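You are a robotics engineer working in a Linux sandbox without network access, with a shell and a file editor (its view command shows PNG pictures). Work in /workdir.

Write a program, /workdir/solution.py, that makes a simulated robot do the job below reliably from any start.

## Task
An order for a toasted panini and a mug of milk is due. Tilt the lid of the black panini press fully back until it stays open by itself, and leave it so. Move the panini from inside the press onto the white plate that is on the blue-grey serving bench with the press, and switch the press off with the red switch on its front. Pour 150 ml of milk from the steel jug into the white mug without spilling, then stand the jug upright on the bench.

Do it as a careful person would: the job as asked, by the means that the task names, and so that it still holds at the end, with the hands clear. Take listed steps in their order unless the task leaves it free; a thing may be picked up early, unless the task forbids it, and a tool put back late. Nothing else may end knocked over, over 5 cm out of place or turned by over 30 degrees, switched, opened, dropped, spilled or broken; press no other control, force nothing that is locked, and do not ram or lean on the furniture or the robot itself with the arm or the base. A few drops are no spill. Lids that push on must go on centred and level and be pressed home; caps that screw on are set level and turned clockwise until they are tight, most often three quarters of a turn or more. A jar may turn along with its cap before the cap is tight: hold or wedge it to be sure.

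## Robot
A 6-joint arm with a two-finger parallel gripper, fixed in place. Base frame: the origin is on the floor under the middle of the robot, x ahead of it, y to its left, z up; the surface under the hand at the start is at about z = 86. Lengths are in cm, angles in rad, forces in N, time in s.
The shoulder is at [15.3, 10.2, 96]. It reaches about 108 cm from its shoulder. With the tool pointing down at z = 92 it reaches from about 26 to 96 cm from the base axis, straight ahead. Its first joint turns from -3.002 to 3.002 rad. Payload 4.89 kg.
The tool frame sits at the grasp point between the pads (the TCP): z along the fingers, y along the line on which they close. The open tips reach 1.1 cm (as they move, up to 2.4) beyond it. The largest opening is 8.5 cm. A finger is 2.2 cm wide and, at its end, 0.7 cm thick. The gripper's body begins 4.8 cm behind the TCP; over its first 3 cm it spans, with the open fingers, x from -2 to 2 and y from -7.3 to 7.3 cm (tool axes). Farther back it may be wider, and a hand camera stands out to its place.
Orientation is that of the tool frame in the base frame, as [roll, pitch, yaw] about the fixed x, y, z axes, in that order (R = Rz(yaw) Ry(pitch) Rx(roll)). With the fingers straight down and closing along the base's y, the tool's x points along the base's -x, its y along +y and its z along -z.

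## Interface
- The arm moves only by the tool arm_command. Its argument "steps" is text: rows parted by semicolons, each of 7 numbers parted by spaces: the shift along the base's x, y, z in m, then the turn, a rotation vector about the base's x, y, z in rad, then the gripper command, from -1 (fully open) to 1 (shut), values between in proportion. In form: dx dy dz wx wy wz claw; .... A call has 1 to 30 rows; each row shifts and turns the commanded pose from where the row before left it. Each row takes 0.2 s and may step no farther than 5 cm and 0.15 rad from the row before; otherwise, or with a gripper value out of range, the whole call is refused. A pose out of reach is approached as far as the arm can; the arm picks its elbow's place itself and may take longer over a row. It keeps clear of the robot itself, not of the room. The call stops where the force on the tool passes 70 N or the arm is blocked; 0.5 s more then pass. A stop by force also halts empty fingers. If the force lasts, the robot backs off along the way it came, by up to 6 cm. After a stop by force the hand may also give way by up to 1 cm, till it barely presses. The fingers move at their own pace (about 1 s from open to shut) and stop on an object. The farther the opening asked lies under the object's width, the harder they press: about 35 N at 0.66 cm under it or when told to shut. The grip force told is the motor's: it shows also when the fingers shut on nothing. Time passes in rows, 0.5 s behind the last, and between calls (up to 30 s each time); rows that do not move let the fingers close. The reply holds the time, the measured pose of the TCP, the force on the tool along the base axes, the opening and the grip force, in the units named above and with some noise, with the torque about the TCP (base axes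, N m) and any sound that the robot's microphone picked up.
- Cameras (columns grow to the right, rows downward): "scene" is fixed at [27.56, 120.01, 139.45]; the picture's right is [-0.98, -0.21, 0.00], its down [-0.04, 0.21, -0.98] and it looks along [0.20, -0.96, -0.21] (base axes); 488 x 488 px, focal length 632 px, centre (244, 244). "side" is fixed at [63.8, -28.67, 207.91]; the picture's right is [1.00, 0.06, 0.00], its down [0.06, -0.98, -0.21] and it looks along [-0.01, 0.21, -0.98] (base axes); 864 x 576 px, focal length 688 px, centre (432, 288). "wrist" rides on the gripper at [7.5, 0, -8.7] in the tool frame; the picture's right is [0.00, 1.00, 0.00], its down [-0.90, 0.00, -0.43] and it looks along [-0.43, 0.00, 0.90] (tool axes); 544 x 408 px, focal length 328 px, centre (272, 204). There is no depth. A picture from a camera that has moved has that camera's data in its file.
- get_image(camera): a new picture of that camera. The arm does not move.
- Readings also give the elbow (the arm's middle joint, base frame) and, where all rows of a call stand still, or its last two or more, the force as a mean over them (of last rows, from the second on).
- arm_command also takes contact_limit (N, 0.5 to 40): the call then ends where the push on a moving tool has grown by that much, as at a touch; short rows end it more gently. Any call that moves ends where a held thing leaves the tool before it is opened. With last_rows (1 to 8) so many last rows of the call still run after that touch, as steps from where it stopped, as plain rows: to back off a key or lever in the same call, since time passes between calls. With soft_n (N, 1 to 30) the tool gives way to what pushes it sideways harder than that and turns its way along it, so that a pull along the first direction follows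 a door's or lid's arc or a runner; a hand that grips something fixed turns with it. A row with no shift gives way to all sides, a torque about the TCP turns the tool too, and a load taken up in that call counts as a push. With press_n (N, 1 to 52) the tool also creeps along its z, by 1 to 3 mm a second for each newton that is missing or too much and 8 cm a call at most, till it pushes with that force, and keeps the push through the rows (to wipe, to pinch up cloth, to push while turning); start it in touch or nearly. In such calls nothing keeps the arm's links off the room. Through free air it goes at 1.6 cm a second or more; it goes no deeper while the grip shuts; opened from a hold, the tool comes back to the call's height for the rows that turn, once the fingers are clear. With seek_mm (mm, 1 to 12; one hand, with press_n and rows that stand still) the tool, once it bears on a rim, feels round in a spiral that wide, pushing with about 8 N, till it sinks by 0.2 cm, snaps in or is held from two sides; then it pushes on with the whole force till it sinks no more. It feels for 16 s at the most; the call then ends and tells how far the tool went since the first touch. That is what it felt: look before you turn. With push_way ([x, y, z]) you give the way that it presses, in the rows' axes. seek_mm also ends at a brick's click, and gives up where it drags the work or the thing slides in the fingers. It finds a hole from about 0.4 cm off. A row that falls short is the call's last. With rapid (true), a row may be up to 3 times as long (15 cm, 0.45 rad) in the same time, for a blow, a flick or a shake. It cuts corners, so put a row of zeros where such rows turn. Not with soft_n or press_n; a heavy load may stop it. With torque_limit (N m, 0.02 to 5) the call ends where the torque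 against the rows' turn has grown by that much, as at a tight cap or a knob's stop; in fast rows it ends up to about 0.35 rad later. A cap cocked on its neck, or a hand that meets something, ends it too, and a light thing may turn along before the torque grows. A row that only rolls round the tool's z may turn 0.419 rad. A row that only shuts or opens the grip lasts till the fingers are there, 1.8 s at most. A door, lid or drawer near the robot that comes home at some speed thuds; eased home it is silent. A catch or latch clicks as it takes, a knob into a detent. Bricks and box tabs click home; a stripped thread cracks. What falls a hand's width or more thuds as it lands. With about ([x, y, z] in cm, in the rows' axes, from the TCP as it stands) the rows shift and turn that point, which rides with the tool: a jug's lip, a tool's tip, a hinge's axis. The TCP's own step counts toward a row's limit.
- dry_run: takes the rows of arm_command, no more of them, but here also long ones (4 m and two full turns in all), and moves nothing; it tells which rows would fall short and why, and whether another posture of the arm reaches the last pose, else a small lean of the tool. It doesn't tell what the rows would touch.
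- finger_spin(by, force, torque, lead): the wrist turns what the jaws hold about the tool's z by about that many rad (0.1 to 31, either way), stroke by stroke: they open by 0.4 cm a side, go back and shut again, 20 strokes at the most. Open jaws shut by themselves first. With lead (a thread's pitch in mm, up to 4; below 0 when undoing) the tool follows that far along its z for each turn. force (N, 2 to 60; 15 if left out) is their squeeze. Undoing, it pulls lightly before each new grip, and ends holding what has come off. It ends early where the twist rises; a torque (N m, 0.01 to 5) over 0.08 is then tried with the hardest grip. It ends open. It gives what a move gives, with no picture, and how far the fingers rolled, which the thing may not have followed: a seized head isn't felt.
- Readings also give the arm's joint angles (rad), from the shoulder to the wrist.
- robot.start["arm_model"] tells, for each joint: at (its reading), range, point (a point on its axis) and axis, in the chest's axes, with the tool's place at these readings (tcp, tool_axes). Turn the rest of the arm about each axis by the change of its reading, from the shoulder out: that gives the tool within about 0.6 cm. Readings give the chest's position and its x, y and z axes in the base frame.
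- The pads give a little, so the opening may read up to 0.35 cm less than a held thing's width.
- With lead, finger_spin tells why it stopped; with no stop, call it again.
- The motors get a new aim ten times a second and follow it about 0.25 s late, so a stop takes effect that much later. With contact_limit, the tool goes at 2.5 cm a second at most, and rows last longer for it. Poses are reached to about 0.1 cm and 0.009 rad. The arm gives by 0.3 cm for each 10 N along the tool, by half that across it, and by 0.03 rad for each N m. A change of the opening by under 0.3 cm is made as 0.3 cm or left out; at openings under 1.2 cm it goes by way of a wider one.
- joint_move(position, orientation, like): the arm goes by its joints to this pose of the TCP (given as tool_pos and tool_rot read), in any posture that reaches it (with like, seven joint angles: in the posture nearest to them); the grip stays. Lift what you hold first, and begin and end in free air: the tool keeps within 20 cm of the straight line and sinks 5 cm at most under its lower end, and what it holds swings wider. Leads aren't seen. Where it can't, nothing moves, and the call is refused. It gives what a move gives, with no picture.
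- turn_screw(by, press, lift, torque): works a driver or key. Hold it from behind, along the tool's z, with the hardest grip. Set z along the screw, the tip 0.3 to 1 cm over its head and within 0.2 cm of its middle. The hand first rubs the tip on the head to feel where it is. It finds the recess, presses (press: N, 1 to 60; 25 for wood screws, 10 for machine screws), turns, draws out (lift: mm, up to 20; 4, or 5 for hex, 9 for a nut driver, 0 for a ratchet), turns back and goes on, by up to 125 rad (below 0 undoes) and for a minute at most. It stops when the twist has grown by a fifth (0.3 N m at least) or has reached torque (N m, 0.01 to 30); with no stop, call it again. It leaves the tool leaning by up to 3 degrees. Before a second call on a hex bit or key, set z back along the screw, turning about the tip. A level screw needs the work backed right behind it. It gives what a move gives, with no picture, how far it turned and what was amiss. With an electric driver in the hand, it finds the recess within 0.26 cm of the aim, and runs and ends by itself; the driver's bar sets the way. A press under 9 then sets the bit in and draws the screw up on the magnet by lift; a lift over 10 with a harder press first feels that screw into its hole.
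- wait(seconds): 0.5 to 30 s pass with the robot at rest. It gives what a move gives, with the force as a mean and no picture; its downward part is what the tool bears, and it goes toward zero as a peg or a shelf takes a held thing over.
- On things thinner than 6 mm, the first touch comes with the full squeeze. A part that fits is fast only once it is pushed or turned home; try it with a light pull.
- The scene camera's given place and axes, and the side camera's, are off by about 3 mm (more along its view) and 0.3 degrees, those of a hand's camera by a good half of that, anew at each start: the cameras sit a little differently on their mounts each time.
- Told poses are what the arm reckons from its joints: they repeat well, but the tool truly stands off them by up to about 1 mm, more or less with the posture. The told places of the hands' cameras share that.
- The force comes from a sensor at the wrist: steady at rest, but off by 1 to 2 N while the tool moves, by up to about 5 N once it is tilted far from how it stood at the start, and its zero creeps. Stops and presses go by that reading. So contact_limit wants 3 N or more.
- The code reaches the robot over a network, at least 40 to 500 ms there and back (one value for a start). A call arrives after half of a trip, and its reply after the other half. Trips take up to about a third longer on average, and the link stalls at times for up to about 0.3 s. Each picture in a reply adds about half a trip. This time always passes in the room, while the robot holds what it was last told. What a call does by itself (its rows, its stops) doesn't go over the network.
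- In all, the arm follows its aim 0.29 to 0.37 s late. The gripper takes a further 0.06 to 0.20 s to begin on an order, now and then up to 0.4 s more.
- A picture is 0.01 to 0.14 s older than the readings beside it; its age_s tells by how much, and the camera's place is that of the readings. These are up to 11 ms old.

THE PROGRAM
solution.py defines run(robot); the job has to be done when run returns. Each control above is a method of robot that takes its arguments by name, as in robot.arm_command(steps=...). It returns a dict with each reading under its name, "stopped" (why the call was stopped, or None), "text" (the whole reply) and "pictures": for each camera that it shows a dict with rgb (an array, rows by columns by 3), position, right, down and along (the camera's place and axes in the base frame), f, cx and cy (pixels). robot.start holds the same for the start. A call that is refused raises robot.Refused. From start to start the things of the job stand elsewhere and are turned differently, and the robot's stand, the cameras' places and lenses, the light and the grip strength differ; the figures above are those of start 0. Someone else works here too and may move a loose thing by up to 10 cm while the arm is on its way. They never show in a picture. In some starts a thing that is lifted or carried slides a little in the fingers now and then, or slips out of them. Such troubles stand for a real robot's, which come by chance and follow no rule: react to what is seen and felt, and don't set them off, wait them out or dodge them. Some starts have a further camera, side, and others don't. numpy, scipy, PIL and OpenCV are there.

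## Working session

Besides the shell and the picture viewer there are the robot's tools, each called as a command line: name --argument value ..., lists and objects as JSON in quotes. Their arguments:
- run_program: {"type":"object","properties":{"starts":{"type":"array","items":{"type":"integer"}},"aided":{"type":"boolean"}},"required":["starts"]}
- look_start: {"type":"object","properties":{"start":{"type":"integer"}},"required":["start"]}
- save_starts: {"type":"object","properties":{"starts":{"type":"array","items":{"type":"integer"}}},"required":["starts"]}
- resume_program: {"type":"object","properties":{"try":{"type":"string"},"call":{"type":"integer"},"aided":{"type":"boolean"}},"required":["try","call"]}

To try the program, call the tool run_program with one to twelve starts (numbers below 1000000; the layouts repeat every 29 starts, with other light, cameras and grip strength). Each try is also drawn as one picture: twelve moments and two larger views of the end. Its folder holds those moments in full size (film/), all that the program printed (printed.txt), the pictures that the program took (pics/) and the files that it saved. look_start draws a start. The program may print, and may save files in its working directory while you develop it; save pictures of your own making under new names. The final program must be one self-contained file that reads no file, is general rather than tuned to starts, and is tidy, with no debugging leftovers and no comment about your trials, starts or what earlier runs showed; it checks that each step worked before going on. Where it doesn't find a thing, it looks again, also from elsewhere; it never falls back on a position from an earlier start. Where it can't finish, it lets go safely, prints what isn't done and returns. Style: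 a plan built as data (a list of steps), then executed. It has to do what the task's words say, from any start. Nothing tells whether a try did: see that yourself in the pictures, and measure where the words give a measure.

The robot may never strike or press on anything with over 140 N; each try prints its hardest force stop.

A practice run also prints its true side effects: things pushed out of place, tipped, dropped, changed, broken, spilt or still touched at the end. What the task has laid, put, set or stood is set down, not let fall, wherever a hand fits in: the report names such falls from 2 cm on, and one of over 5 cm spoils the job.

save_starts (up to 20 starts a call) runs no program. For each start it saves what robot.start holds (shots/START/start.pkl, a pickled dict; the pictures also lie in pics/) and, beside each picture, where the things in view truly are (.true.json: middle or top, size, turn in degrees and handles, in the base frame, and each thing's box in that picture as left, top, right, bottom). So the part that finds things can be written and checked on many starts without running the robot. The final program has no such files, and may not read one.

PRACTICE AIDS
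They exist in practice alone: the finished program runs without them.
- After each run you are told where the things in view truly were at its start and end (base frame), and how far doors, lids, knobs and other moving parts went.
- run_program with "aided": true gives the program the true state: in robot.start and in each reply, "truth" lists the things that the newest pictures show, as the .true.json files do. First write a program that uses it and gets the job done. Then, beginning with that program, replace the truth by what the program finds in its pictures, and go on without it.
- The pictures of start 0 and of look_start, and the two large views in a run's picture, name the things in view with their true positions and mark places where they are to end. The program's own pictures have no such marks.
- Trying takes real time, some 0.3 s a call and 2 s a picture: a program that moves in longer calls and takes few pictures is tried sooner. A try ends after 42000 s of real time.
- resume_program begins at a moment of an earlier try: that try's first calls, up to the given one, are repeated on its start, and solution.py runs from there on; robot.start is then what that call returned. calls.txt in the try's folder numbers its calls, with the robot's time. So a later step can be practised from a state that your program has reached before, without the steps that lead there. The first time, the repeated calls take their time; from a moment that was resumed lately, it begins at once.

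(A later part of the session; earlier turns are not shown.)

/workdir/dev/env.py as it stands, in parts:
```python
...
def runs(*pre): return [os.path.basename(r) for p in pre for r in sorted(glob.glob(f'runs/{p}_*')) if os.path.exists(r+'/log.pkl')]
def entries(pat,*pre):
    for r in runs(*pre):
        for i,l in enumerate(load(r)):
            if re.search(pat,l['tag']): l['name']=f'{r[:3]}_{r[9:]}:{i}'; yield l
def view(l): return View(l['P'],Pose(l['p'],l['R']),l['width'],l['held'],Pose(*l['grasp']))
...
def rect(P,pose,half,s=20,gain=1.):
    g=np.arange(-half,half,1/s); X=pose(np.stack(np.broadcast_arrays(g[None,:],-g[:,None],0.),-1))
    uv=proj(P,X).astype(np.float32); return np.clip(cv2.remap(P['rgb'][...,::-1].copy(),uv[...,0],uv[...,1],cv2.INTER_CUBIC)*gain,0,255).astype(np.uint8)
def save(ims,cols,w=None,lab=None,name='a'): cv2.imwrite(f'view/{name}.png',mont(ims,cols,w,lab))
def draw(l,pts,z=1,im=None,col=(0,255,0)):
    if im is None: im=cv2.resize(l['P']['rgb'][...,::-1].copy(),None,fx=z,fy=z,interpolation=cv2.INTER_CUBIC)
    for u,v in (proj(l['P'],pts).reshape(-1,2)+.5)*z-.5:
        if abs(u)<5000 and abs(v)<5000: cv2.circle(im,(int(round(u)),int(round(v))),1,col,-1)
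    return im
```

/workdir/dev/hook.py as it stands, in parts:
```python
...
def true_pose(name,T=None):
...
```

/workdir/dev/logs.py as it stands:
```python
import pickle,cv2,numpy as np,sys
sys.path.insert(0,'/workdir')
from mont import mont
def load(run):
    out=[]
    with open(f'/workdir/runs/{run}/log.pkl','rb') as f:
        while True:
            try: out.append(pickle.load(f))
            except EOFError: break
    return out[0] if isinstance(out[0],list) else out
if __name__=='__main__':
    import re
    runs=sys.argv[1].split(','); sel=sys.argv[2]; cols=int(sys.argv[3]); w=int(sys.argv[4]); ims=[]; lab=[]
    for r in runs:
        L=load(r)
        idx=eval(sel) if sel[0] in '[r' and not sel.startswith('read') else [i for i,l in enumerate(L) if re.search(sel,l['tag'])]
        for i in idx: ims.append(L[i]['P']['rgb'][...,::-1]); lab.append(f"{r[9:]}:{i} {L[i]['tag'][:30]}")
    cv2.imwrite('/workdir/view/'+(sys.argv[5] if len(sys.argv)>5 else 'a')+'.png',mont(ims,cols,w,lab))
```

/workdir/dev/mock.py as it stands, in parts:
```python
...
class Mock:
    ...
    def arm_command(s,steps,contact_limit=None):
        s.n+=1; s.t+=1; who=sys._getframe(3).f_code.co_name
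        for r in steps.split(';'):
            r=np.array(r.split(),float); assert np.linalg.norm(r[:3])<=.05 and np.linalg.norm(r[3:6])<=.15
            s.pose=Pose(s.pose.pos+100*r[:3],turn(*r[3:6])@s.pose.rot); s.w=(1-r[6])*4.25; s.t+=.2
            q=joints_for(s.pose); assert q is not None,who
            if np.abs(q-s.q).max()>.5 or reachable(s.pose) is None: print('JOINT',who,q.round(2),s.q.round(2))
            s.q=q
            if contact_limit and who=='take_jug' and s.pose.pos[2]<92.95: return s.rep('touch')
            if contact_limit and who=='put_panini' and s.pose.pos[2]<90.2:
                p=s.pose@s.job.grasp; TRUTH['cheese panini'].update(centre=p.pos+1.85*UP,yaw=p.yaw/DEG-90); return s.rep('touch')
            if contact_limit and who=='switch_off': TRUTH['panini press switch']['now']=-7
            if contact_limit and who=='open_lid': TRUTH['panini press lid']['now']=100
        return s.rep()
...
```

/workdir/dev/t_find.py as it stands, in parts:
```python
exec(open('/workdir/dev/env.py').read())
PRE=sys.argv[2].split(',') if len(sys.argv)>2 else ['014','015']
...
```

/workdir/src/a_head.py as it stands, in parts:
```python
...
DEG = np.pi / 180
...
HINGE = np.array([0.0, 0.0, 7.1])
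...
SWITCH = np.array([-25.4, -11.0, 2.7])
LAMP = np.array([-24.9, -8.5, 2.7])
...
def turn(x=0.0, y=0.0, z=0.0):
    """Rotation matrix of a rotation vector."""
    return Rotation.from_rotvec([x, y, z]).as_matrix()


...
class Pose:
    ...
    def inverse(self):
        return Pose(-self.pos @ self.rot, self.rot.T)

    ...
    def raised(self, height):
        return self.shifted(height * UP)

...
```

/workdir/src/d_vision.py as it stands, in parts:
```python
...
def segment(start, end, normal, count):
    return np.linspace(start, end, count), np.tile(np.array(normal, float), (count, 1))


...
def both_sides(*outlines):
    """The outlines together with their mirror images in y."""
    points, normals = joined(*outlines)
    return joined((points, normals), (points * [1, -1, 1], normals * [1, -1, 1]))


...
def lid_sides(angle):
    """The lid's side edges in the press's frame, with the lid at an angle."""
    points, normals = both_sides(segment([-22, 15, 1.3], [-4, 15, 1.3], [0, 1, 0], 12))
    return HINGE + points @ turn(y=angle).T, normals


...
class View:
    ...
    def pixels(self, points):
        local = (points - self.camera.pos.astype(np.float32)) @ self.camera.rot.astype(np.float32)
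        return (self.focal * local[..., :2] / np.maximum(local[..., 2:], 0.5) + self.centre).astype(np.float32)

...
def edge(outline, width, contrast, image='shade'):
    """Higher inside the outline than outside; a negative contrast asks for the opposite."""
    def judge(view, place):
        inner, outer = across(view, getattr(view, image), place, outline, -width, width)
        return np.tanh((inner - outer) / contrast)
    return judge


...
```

View /workdir/view/a.png

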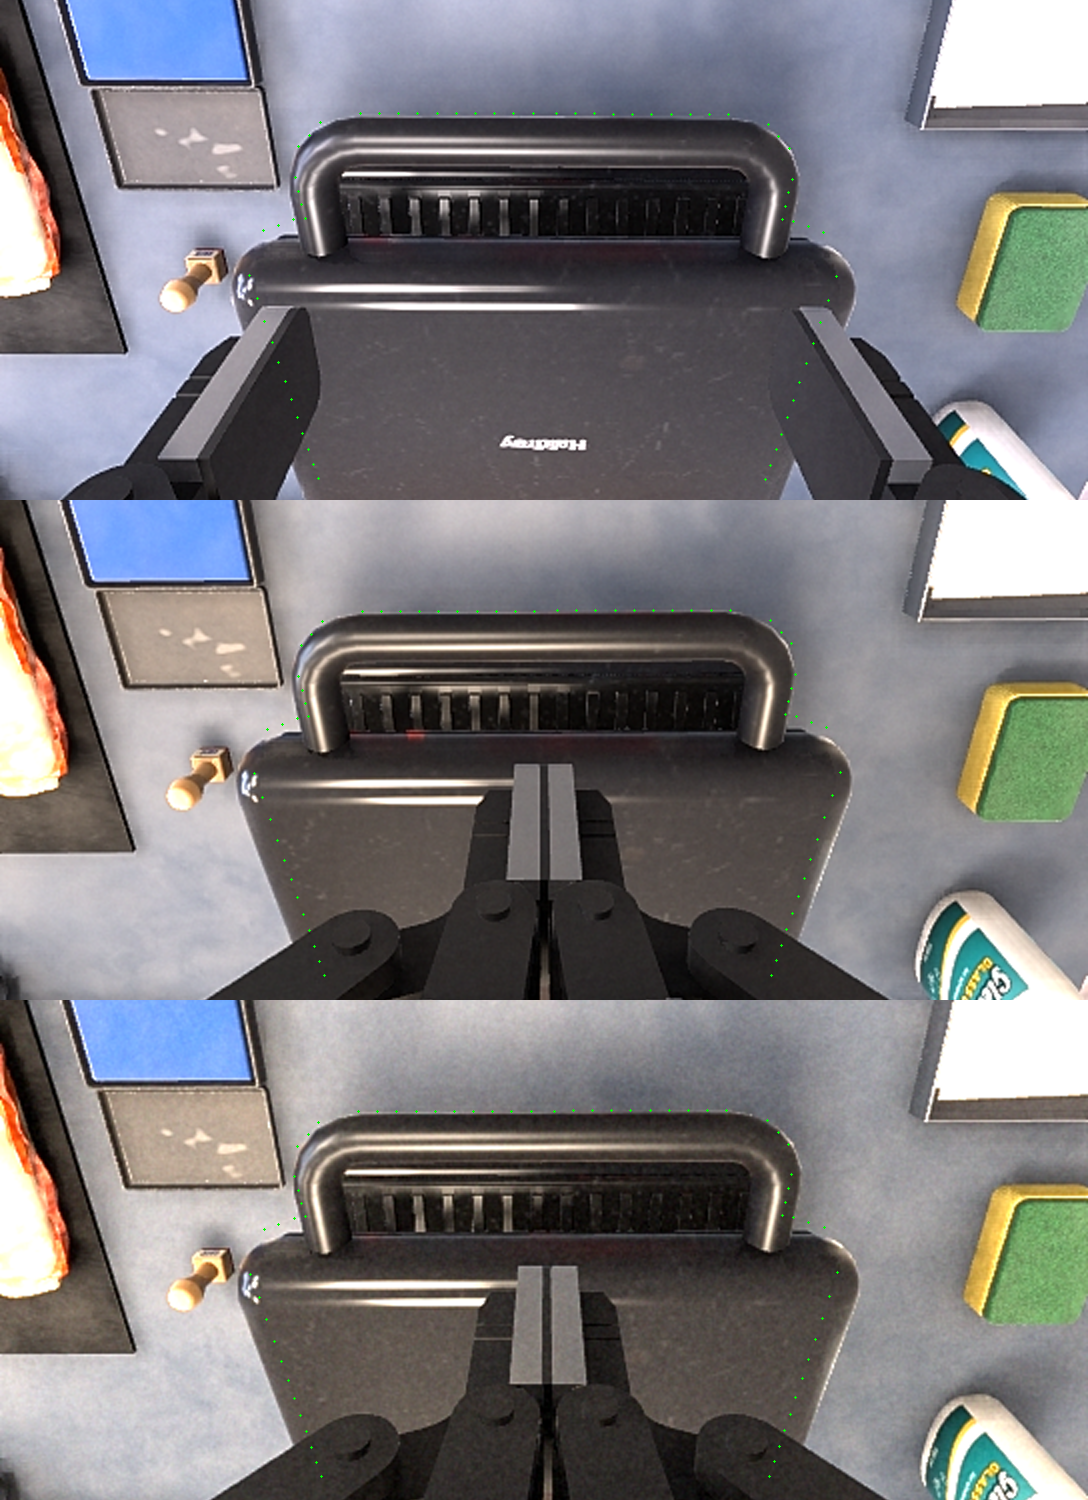

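```bash
cd /workdir && cat > dev/t_press.py <<'E'
exec(open('dev/env.py').read())
E=[]
for r in runs('014','015'):
    L=load(r); t=true_pose('press',L[6]['truth'] if False else L[4]['truth'])
    E.append((view(L[3]),view(L[4]),view(L[5]),t))
print(L[4]['truth']['panini press lid'])
def score(outline,which,width=.3,c=-.3):
    s=[]
    for e in E:
        for w in which:
            v=edge(outline,width,c)(e[w],lambda p:e[3](p)[None].astype(np.float32))
            s.append(v.ravel())
    s=np.concatenate(s); return np.nanmean(s)
def sides(angle,y,z,x0=-21,x1=-9):
    p,n=both_sides(segment([x0,y,z],[x1,y,z],[0,1,0],12)); return HINGE+p@turn(y=angle).T,n
np.set_printoptions(linewidth=200,precision=2,suppress=True)
ys=np.arange(14,16.6,.2)
print('y',ys)
for z in (0,1,2,3,4):
    print(z,np.array([score(sides(11.5*DEG,y,z),(0,1),.2) for y in ys]))
print('open')
for z in (0,1,2,3,4):
    print(z,np.array([score(sides(100*DEG,y,z,-22,-4),(2,),.2) for y in ys]))
xs=np.arange(-30.8,-29.4,.1); print(xs)
for z in (14.,14.5,15):
    print(z,np.array([score(both_sides(segment([x,.5,z],[x,8,z],[-1,0,0],10)),(0,1),.15) for x in xs]))
ys=np.arange(10.6,12.2,.1); print(ys)
print(np.array([score(both_sides(segment([-27.2,y,14.2],[-25,y,13.8],[0,1,0],4)),(1,),.15) for y in ys]))
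xs=np.arange(-24.8,-22.8,.1); print(xs)
print(np.array([score(both_sides(segment([x,12.2,12.5],[x,13.,12.5],[-1,0,0],3)),(1,),.15) for x in xs]))
ds=np.arange(-.6,.7,.1); print(ds)
print(np.array([score(both_sides(segment([-29.8-.7*d,9.8+.7*d,14.3],[-28.7-.7*d,10.9+.7*d,14.3],[-.7,.7,0],3)),(1,),.15) for d in ds]))
E
python3 dev/t_press.py; python3 dev/logs.py 015_start37,015_start50,014_start23 '[5,7,8,9,10,11]' 6 320
```

```text
{'name': 'panini press lid', 'centre': [90.4, -2.0, 97.9], 'handles': [[74.1, -2.0, 100.5]], 'moves': 'turns', 'axis': [0.0, 1.0, 0.0], 'pivot': [103.3, -2.0, 93.1], 'now': 11.5, 'shut_open': [0.0, 100.0]}
y [14.  14.2 14.4 14.6 14.8 15.  15.2 15.4 15.6 15.8 16.  16.2 16.4 16.6]
0 [-0.02 -0.01 -0.    0.    0.01  0.02  0.06  0.11  0.15  0.17  0.19  0.2   0.22  0.25]
1 [-0.02 -0.01 -0.01 -0.    0.04  0.12  0.18  0.19  0.14  0.19  0.28  0.36  0.38  0.32]
2 [-0.    0.    0.02  0.1   0.2   0.25  0.26  0.34  0.39  0.41  0.35  0.21  0.12  0.11]
3 [ 0.03  0.11  0.22  0.35  0.46  0.46  0.47  0.38  0.22  0.06  0.02  0.01 -0.   -0.01]
4 [ 0.31  0.5   0.59  0.52  0.3   0.08  0.03  0.02  0.01 -0.   -0.01 -0.    0.   -0.  ]
open
0 [ 0.24  0.1   0.08  0.16  0.22  0.19  0.08 -0.02 -0.07 -0.07 -0.06 -0.04 -0.04 -0.06]
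1 [ 0.36  0.32  0.18  0.08  0.13  0.24  0.27  0.18  0.05 -0.04 -0.08 -0.11 -0.11 -0.13]
2 [ 0.26  0.34  0.33  0.26  0.13  0.1   0.17  0.27  0.25  0.13  0.   -0.07 -0.11 -0.16]
3 [ 0.05  0.19  0.3   0.35  0.3   0.18  0.08  0.11  0.2   0.28  0.21  0.08 -0.02 -0.08]
4 [-0.01  0.01  0.1   0.24  0.33  0.33  0.25  0.13  0.07  0.12  0.22  0.23  0.16  0.04]
[-30.8 -30.7 -30.6 -30.5 -30.4 -30.3 -30.2 -30.1 -30.  -29.9 -29.8 -29.7 -29.6 -29.5 -29.4]
14.0 [ 0.09  0.09  0.08  0.06  0.05  0.15  0.43  0.67  0.78  0.65  0.3  -0.01 -0.24 -0.41 -0.57]
14.5 [ 0.07  0.06  0.05  0.1   0.33  0.61  0.77  0.71  0.43  0.08 -0.18 -0.38 -0.55 -0.7  -0.75]
15 [ 0.06  0.08  0.24  0.5   0.73  0.74  0.53  0.22 -0.1  -0.33 -0.52 -0.68 -0.74 -0.68 -0.42]
[10.6 10.7 10.8 10.9 11.  11.1 11.2 11.3 11.4 11.5 11.6 11.7 11.8 11.9 12.  12.1]
[ 0.19  0.03 -0.17 -0.29 -0.37 -0.36 -0.21 -0.05  0.13  0.25  0.31  0.38  0.39  0.31  0.21  0.16]
[-24.8 -24.7 -24.6 -24.5 -24.4 -24.3 -24.2 -24.1 -24.  -23.9 -23.8 -23.7 -23.6 -23.5 -23.4 -23.3 -23.2 -23.1 -23.  -22.9]
[-0.03 -0.03 -0.03 -0.03 -0.02 -0.02 -0.01 -0.    0.02  0.08  0.23  0.48  0.61  0.6   0.48  0.37  0.37  0.41  0.35  0.25]
[-0.6 -0.5 -0.4 -0.3 -0.2 -0.1 -0.   0.1  0.2  0.3  0.4  0.5  0.6]
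[-0.08  0.04  0.17  0.31  0.45  0.46  0.39  0.28  0.16  0.07  0.03  0.02  0.01]
```

View /workdir/view/a.png

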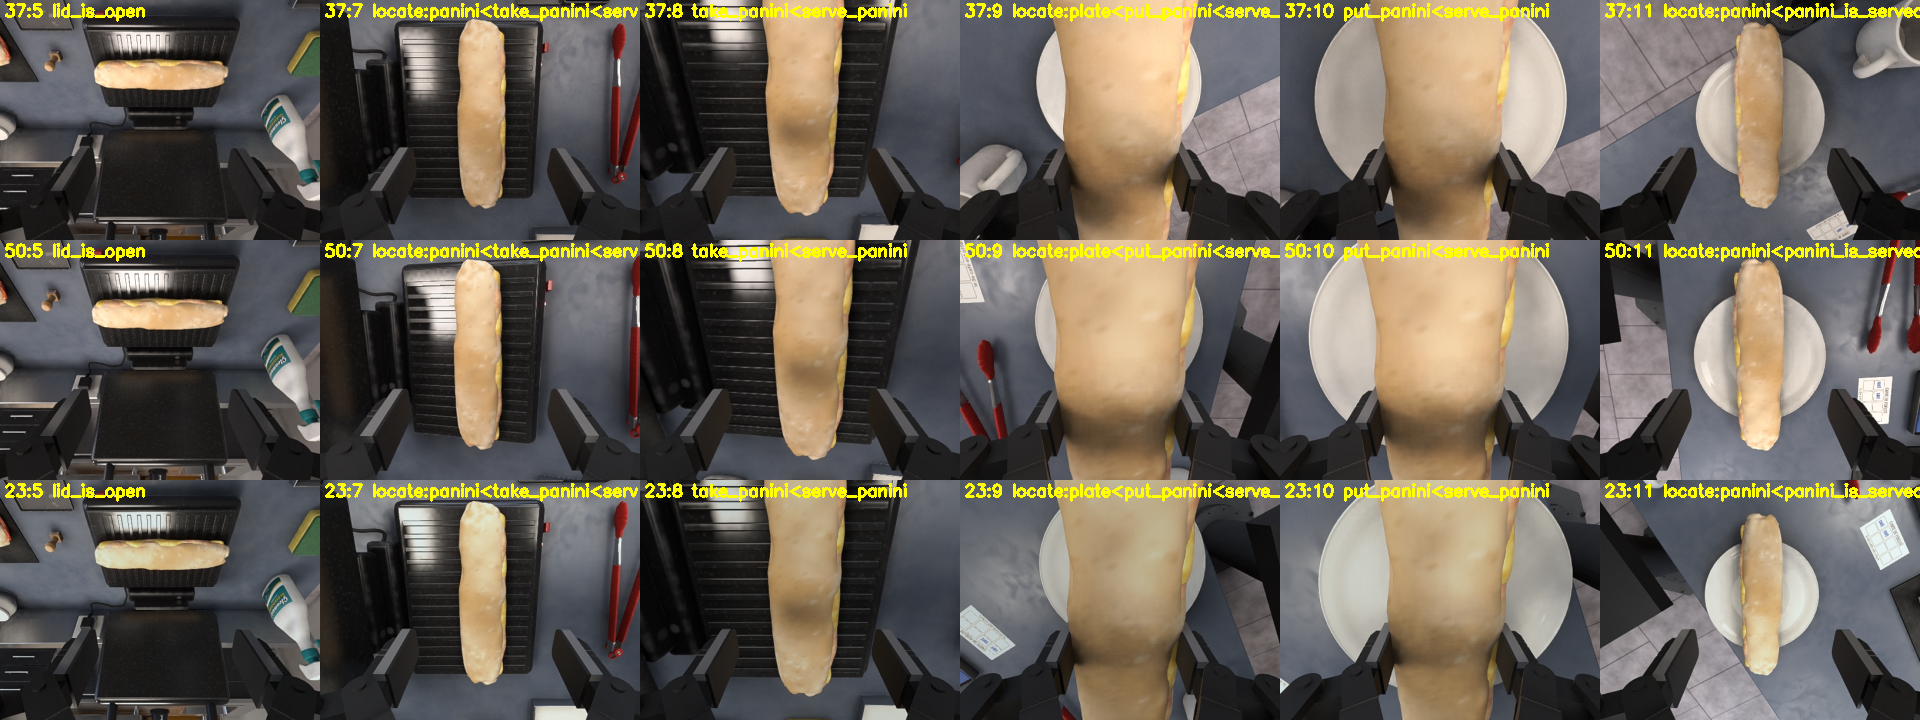

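```bash
cd /workdir && python3 - <<'E'
exec(open('dev/env.py').read())
ims=[]
for l in list(entries('^lid_is','014','015'))[:12:3]:
    t=true_pose('press',l['truth'])
    l['P']=dict(l['P']); l['P']['rgb']=(255*(l['P']['rgb']/255.)**.55).astype(np.uint8)
    im=draw(l,t(lid_sides(100*DEG)[0]),1.7)
    ims.append(im); print(l['truth']['panini press lid'])
save(ims,2)
E
python3 dev/logs.py 015_start37,015_start50,015_start42 'see_lamp' 3 544 b
```

```text
{'name': 'panini press lid', 'centre': [107.8, -7.0, 106.1], 'handles': [[110.0, -7.0, 122.5]], 'moves': 'turns', 'axis': [0.0, 1.0, 0.0], 'pivot': [103.3, -7.0, 93.1], 'now': 100.0, 'shut_open': [0.0, 100.0]}
{'name': 'panini press lid', 'centre': [112.8, -12.0, 106.1], 'handles': [[115.0, -12.0, 122.5]], 'moves': 'turns', 'axis': [0.0, 1.0, 0.0], 'pivot': [108.3, -12.0, 93.1], 'now': 100.0, 'shut_open': [0.0, 100.0]}
{'name': 'panini press lid', 'centre': [107.8, -12.0, 106.1], 'handles': [[110.0, -12.0, 122.5]], 'moves': 'turns', 'axis': [0.0, 1.0, 0.0], 'pivot': [103.3, -12.0, 93.1], 'now': 100.0, 'shut_open': [0.0, 100.0]}
{'name': 'panini press lid', 'centre': [107.8, -7.0, 106.1], 'handles': [[110.0, -7.0, 122.5]], 'moves': 'turns', 'axis': [0.0, 1.0, 0.0], 'pivot': [103.3, -7.0, 93.1], 'now': 100.0, 'shut_open': [0.0, 100.0]}
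```

View /workdir/view/a.png

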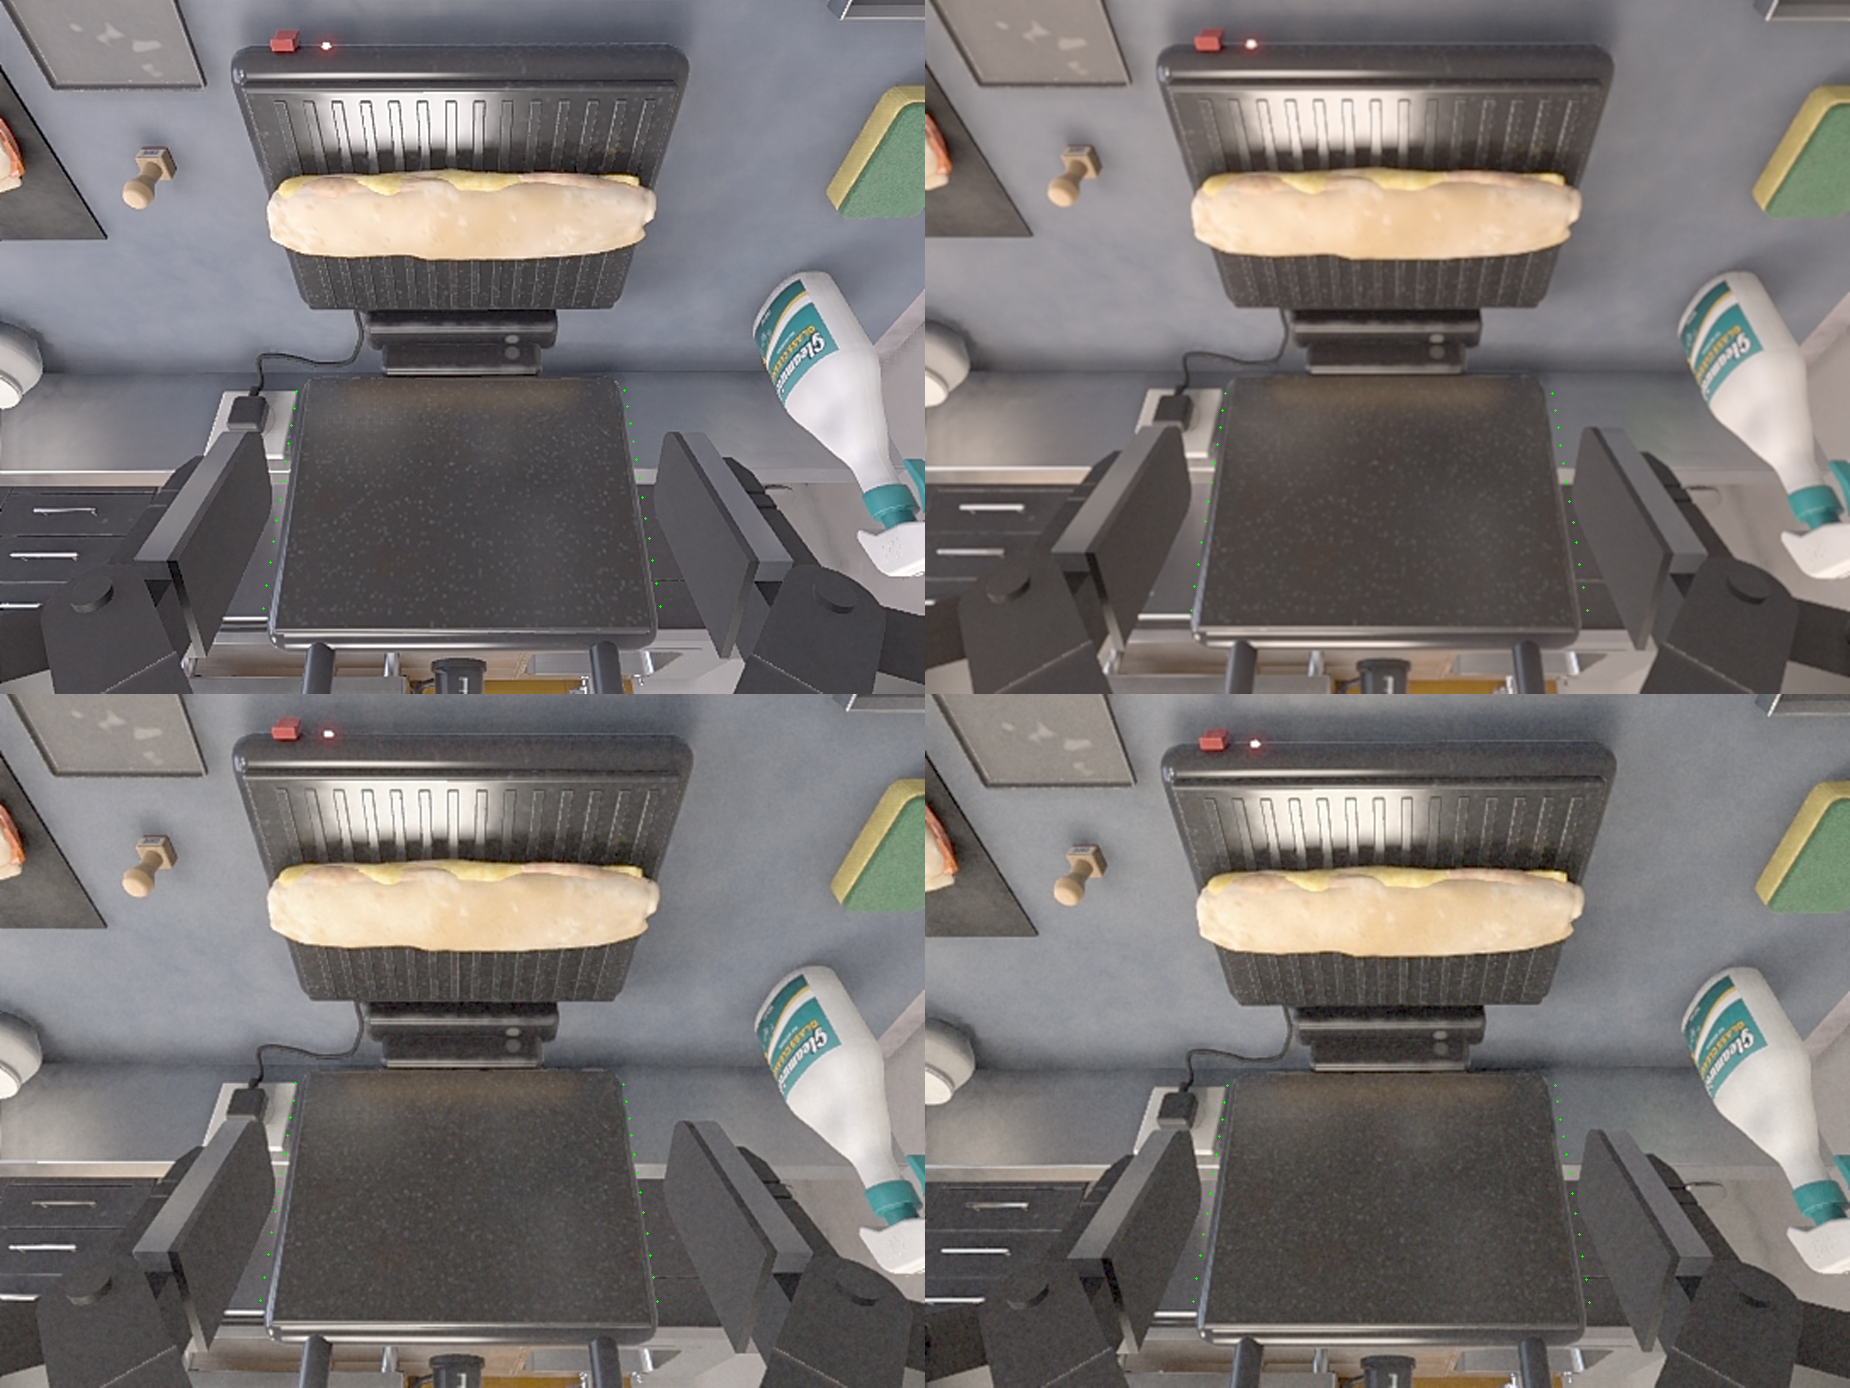

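View /workdir/view/b.png

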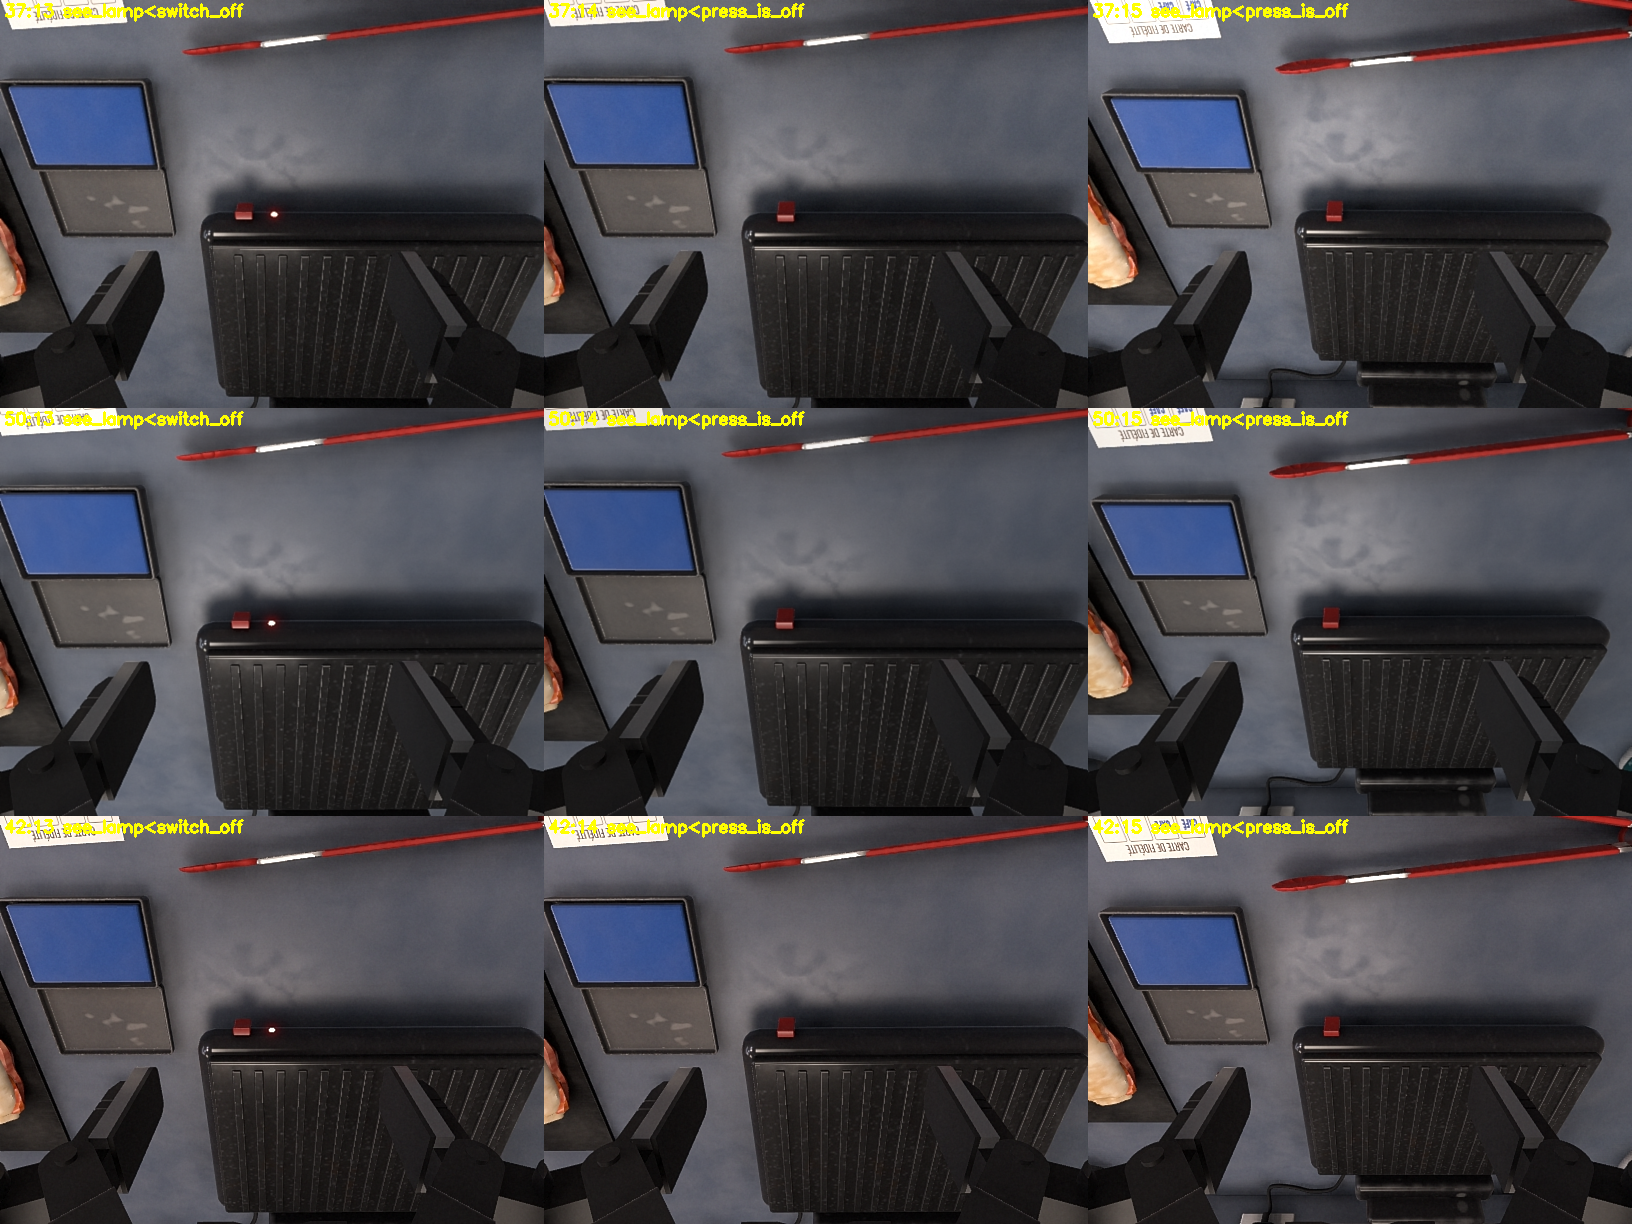

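```bash
cd /workdir && cat > dev/t_press2.py <<'E'
exec(open('dev/t_press.py').read().split("ys=np.arange")[0])
def lid(angle,o): return HINGE+o[0]@turn(y=angle).T,o[1]@turn(y=angle).T
xs=np.arange(-26,-22,.2); print(xs)
for z in (0,1,2):
  print(z,np.array([score(lid(100*DEG,both_sides(segment([x,1,z],[x,13,z],[-1,0,0],8))),(2,),.3) for x in xs]))
xs=np.arange(-5,-1,.2); print(xs)
for z in (0,1,2):
  print(z,np.array([score(lid(100*DEG,both_sides(segment([x,8.5,z],[x,13,z],[1,0,0],4))),(2,),.3) for x in xs]))
ys=np.arange(13.4,15.4,.1); print(ys)
for z in (0,1,2,3,4):
    print(z,np.array([score(sides(100*DEG,y,z,-22,-4),(2,),.4) for y in ys]), np.array([score(sides(11.5*DEG,y,z,-21,-12),(0,1),.3) for y in ys]).max())
def hit(v,uv,z):
    d=v.camera.rot@np.array([*((uv-v.centre)/v.focal),1]); return v.camera.pos+d*(z-v.camera.pos[2])/d[2]
for l in entries('see_lamp|lid_is','014','015'):
    v=view(l); t=true_pose('press',l['truth']); rgb=l['P']['rgb'].astype(float)
    yy,xx=np.mgrid[:408,:544]; c=v.pixels(t(SWITCH)); m=(np.hypot(xx-c[0],yy-c[1])<14)&(v.redness>.2)
    s=t.inverse()(hit(v,np.array([xx[m].mean(),yy[m].mean()]),88.7))
    c=v.pixels(t(LAMP)); w=np.hypot(xx-c[0],yy-c[1])<10; m2=w&(rgb[...,0]>200)
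    print(l['name'],l['tag'][:22],s,m.sum(),np.nanmax(v.redness[m]).round(2),v.rgb[...,0][w].max().round(), t.inverse()(hit(v,np.array([xx[m2].mean(),yy[m2].mean()]),88.7)) if m2.any() else '')
E
python3 dev/t_press2.py
```

```text
{'name': 'panini press lid', 'centre': [90.4, -2.0, 97.9], 'handles': [[74.1, -2.0, 100.5]], 'moves': 'turns', 'axis': [0.0, 1.0, 0.0], 'pivot': [103.3, -2.0, 93.1], 'now': 11.5, 'shut_open': [0.0, 100.0]}
[-26.  -25.8 -25.6 -25.4 -25.2 -25.  -24.8 -24.6 -24.4 -24.2 -24.  -23.8 -23.6 -23.4 -23.2 -23.  -22.8 -22.6 -22.4 -22.2]
0 [ 0.   -0.18 -0.33 -0.4  -0.19 -0.   -0.04  0.17  0.57  0.55 -0.28 -0.63  0.07  0.78  0.86  0.51  0.11 -0.06 -0.04  0.02]
1 [ 0.   -0.17 -0.33 -0.4  -0.21 -0.02 -0.06  0.09  0.52  0.64 -0.19 -0.65 -0.1   0.67  0.88  0.62  0.21 -0.05 -0.05 -0.01]
2 [-0.   -0.17 -0.32 -0.4  -0.23 -0.02 -0.07  0.    0.43  0.66 -0.08 -0.63 -0.29  0.5   0.87  0.71  0.32 -0.01 -0.05 -0.03]
[-5.  -4.8 -4.6 -4.4 -4.2 -4.  -3.8 -3.6 -3.4 -3.2 -3.  -2.8 -2.6 -2.4 -2.2 -2.  -1.8 -1.6 -1.4 -1.2]
0 [-0.04 -0.09 -0.13 -0.17 -0.19 -0.19 -0.14 -0.09 -0.12 -0.17 -0.1   0.16  0.34  0.33  0.19  0.17  0.38  0.52  0.55  0.51]
1 [ 0.02  0.01 -0.02 -0.07 -0.13 -0.17 -0.19 -0.19 -0.15 -0.1  -0.12 -0.16 -0.19  0.02  0.26  0.36  0.27  0.19  0.28  0.45]
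2 [ 0.02  0.02  0.02  0.01 -0.01 -0.06 -0.12 -0.17 -0.19 -0.18 -0.15 -0.1  -0.11 -0.16 -0.21 -0.12  0.14  0.31  0.34  0.24]
[13.4 13.5 13.6 13.7 13.8 13.9 14.  14.1 14.2 14.3 14.4 14.5 14.6 14.7 14.8 14.9 15.  15.1 15.2 15.3]
0 [0.43 0.5  0.54 0.55 0.51 0.44 0.35 0.31 0.25 0.21 0.2  0.22 0.25 0.27 0.3  0.31 0.28 0.22 0.14 0.06] 0.12529446
1 [0.18 0.26 0.33 0.42 0.49 0.53 0.55 0.52 0.44 0.37 0.32 0.28 0.24 0.24 0.27 0.32 0.36 0.37 0.39 0.35] 0.25380686
2 [-0.01  0.04  0.1   0.18  0.26  0.34  0.42  0.49  0.53  0.55  0.51  0.44  0.37  0.31  0.29  0.25  0.23  0.26  0.31  0.36] 0.42600045
3 [-0.05 -0.05 -0.04 -0.01  0.03  0.09  0.18  0.26  0.34  0.43  0.49  0.53  0.54  0.52  0.43  0.36  0.31  0.27  0.22  0.19] 0.6493191
4 [-0.   -0.   -0.   -0.01 -0.01 -0.    0.01  0.04  0.1   0.17  0.25  0.32  0.41  0.47  0.52  0.53  0.5   0.43  0.36  0.31] 0.75605565
014_1:5 lid_is_open [-24.91 -11.05   2.7 ] 216 0.48 252.0 [-24.73  -8.46   2.7 ]
014_1:13 see_lamp<switch_off [-25.   -10.97   2.7 ] 322 0.52 255.0 [-24.72  -8.49   2.7 ]
014_1:14 see_lamp<press_is_off [-25.   -11.01   2.7 ] 276 0.47 253.0 [-24.68  -8.49   2.7 ]
014_1:15 see_lamp<switch_off [-25.01 -11.05   2.7 ] 297 0.47 252.0 [-24.76  -8.53   2.7 ]
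014_1:16 see_lamp<press_is_off [-24.99 -11.02   2.7 ] 302 0.47 253.0 [-24.75  -8.49   2.7 ]
014_1:17 see_lamp<switch_off [-25.03 -11.     2.7 ] 286 0.47 254.0 [-24.72  -8.49   2.7 ]
014_1:18 see_lamp<press_is_off [-25.13 -11.02   2.7 ] 363 0.51 30.0 
014_1:19 see_lamp<press_is_off [-25.07 -11.     2.7 ] 363 0.52 26.0 
014_23:5 lid_is_open [-25.04 -10.7    2.7 ] 212 0.47 227.0 [-24.85  -8.12   2.7 ]
014_23:13 see_lamp<switch_off [-25.07 -10.76   2.7 ] 273 0.44 216.0 [-24.8   -8.18   2.7 ]
014_23:14 see_lamp<press_is_off [-25.11 -10.73   2.7 ] 262 0.42 219.0 [-24.82  -8.13   2.7 ]
014_23:15 see_lamp<switch_off [-25.16 -10.73   2.7 ] 263 0.43 230.0 [-24.83  -8.17   2.7 ]
014_23:16 see_lamp<press_is_off [-25.14 -10.75   2.7 ] 328 0.48 29.0 
014_23:17 see_lamp<press_is_off [-25.06 -10.71   2.7 ] 343 0.51 23.0 
014_28:5 lid_is_open [-24.9  -11.29   2.7 ] 235 0.48 249.0 [-24.73  -8.67   2.7 ]
014_28:13 see_lamp<switch_off [-25.04 -11.15   2.7 ] 297 0.44 244.0 [-24.75  -8.69   2.7 ]
014_28:14 see_lamp<press_is_off [-25.06 -11.14   2.7 ] 347 0.49 24.0 
014_28:15 see_lamp<press_is_off [-25.01 -11.17   2.7 ] 351 0.51 25.0 
014_4:5 lid_is_open [-25.27 -11.32   2.7 ] 236 0.5 248.0 [-25.14  -8.72   2.7 ]
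014_4:13 see_lamp<switch_off [-25.29 -11.24   2.7 ] 356 0.48 255.0 [-25.1   -8.72   2.7 ]
014_4:14 see_lamp<press_is_off [-25.32 -11.21   2.7 ] 369 0.48 240.0 [-25.13  -8.72   2.7 ]
014_4:15 see_lamp<switch_off [-25.3  -11.24   2.7 ] 345 0.47 253.0 [-25.12  -8.72   2.7 ]
014_4:16 see_lamp<press_is_off [-25.44 -11.2    2.7 ] 426 0.52 30.0 
014_4:17 see_lamp<press_is_off [-25.42 -11.23   2.7 ] 400 0.53 27.0 
015_29:5 lid_is_open [-24.98 -11.3    2.7 ] 228 0.48 251.0 [-24.82  -8.72   2.7 ]
015_29:13 see_lamp<switch_off [-25.2  -11.14   2.7 ] 335 0.46 251.0 [-25.03  -8.65   2.7 ]
015_29:14 see_lamp<press_is_off [-25.17 -11.15   2.7 ] 377 0.5 27.0 
015_29:15 see_lamp<press_is_off [-25.2  -11.17   2.7 ] 380 0.53 25.0 
015_37:5 lid_is_open [-24.96 -11.     2.7 ] 216 0.48 252.0 [-24.79  -8.42   2.7 ]
015_37:13 see_lamp<switch_off [-25.05 -11.     2.7 ] 314 0.44 255.0 [-24.83  -8.49   2.7 ]
015_37:14 see_lamp<press_is_off [-25.14 -11.05   2.7 ] 376 0.51 30.0 
015_37:15 see_lamp<press_is_off [-25.09 -11.06   2.7 ] 368 0.52 31.0 
015_40:5 lid_is_open [-25.15 -10.97   2.7 ] 225 0.48 251.0 [-24.96  -8.36   2.7 ]
015_40:13 see_lamp<switch_off [-25.15 -10.94   2.7 ] 322 0.46 254.0 [-24.95  -8.39   2.7 ]
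015_40:14 see_lamp<press_is_off [-25.23 -10.96   2.7 ] 407 0.51 36.0 
015_40:15 see_lamp<press_is_off [-25.17 -10.94   2.7 ] 385 0.53 25.0 
015_42:5 lid_is_open [-24.88 -11.07   2.7 ] 219 0.49 252.0 [-24.69  -8.49   2.7 ]
015_42:13 see_lamp<switch_off [-25.13 -10.96   2.7 ] 314 0.46 253.0 [-24.93  -8.46   2.7 ]
015_42:14 see_lamp<press_is_off [-25.11 -10.99   2.7 ] 375 0.52 30.0 
015_42:15 see_lamp<press_is_off [-25.1  -11.02   2.7 ] 371 0.53 28.0 
015_47:5 lid_is_open [-24.9  -10.92   2.7 ] 219 0.5 252.0 [-24.75  -8.29   2.7 ]
015_47:13 see_lamp<switch_off [-25.07 -10.87   2.7 ] 324 0.46 254.0 [-24.85  -8.34   2.7 ]
015_47:14 see_lamp<press_is_off [-25.13 -10.94   2.7 ] 364 0.52 38.0 
015_47:15 see_lamp<press_is_off [-25.08 -10.92   2.7 ] 367 0.55 29.0 
015_48:5 lid_is_open [-24.73 -11.24   2.7 ] 214 0.49 252.0 [-24.55  -8.68   2.7 ]
015_48:13 see_lamp<switch_off [-24.99 -11.09   2.7 ] 278 0.46 253.0 [-24.68  -8.6    2.7 ]
015_48:14 see_lamp<press_is_off [-25.06 -11.12   2.7 ] 345 0.51 28.0 
015_48:15 see_lamp<press_is_off [-25.   -11.15   2.7 ] 341 0.53 23.0 
015_50:5 lid_is_open [-25.31 -11.21   2.7 ] 234 0.47 253.0 [-25.15  -8.61   2.7 ]
015_50:13 see_lamp<switch_off [-25.2  -11.11   2.7 ] 318 0.45 254.0 [-24.97  -8.58   2.7 ]
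015_50:14 see_lamp<press_is_off [-25.22 -11.15   2.7 ] 385 0.49 30.0 
015_50:15 see_lamp<press_is_off [-25.22 -11.15   2.7 ] 385 0.52 30.0 
015_53:5 lid_is_open [-25.19 -11.25   2.7 ] 226 0.5 253.0 [-25.01  -8.68   2.7 ]
015_53:13 see_lamp<switch_off [-25.23 -11.25   2.7 ] 316 0.43 254.0 [-25.07  -8.76   2.7 ]
015_53:14 see_lamp<press_is_off [-25.33 -11.23   2.7 ] 396 0.51 26.0 
015_53:15 see_lamp<press_is_off [-25.32 -11.27   2.7 ] 374 0.54 32.0 
```

```bash
cd /workdir && python3 - <<'E'
exec(open('dev/env.py').read())
ims=[];lab=[]
for l in list(entries('^(locate:jug<take|take_jug)','015'))[:16]:
    t=true_pose('jug',l['truth'])
    ims.append(rect(l['P'],t.raised(11),9,17,1.5)); lab.append(l['name'])
save(ims,6,None,lab)
E
```

```text
(no output)
```

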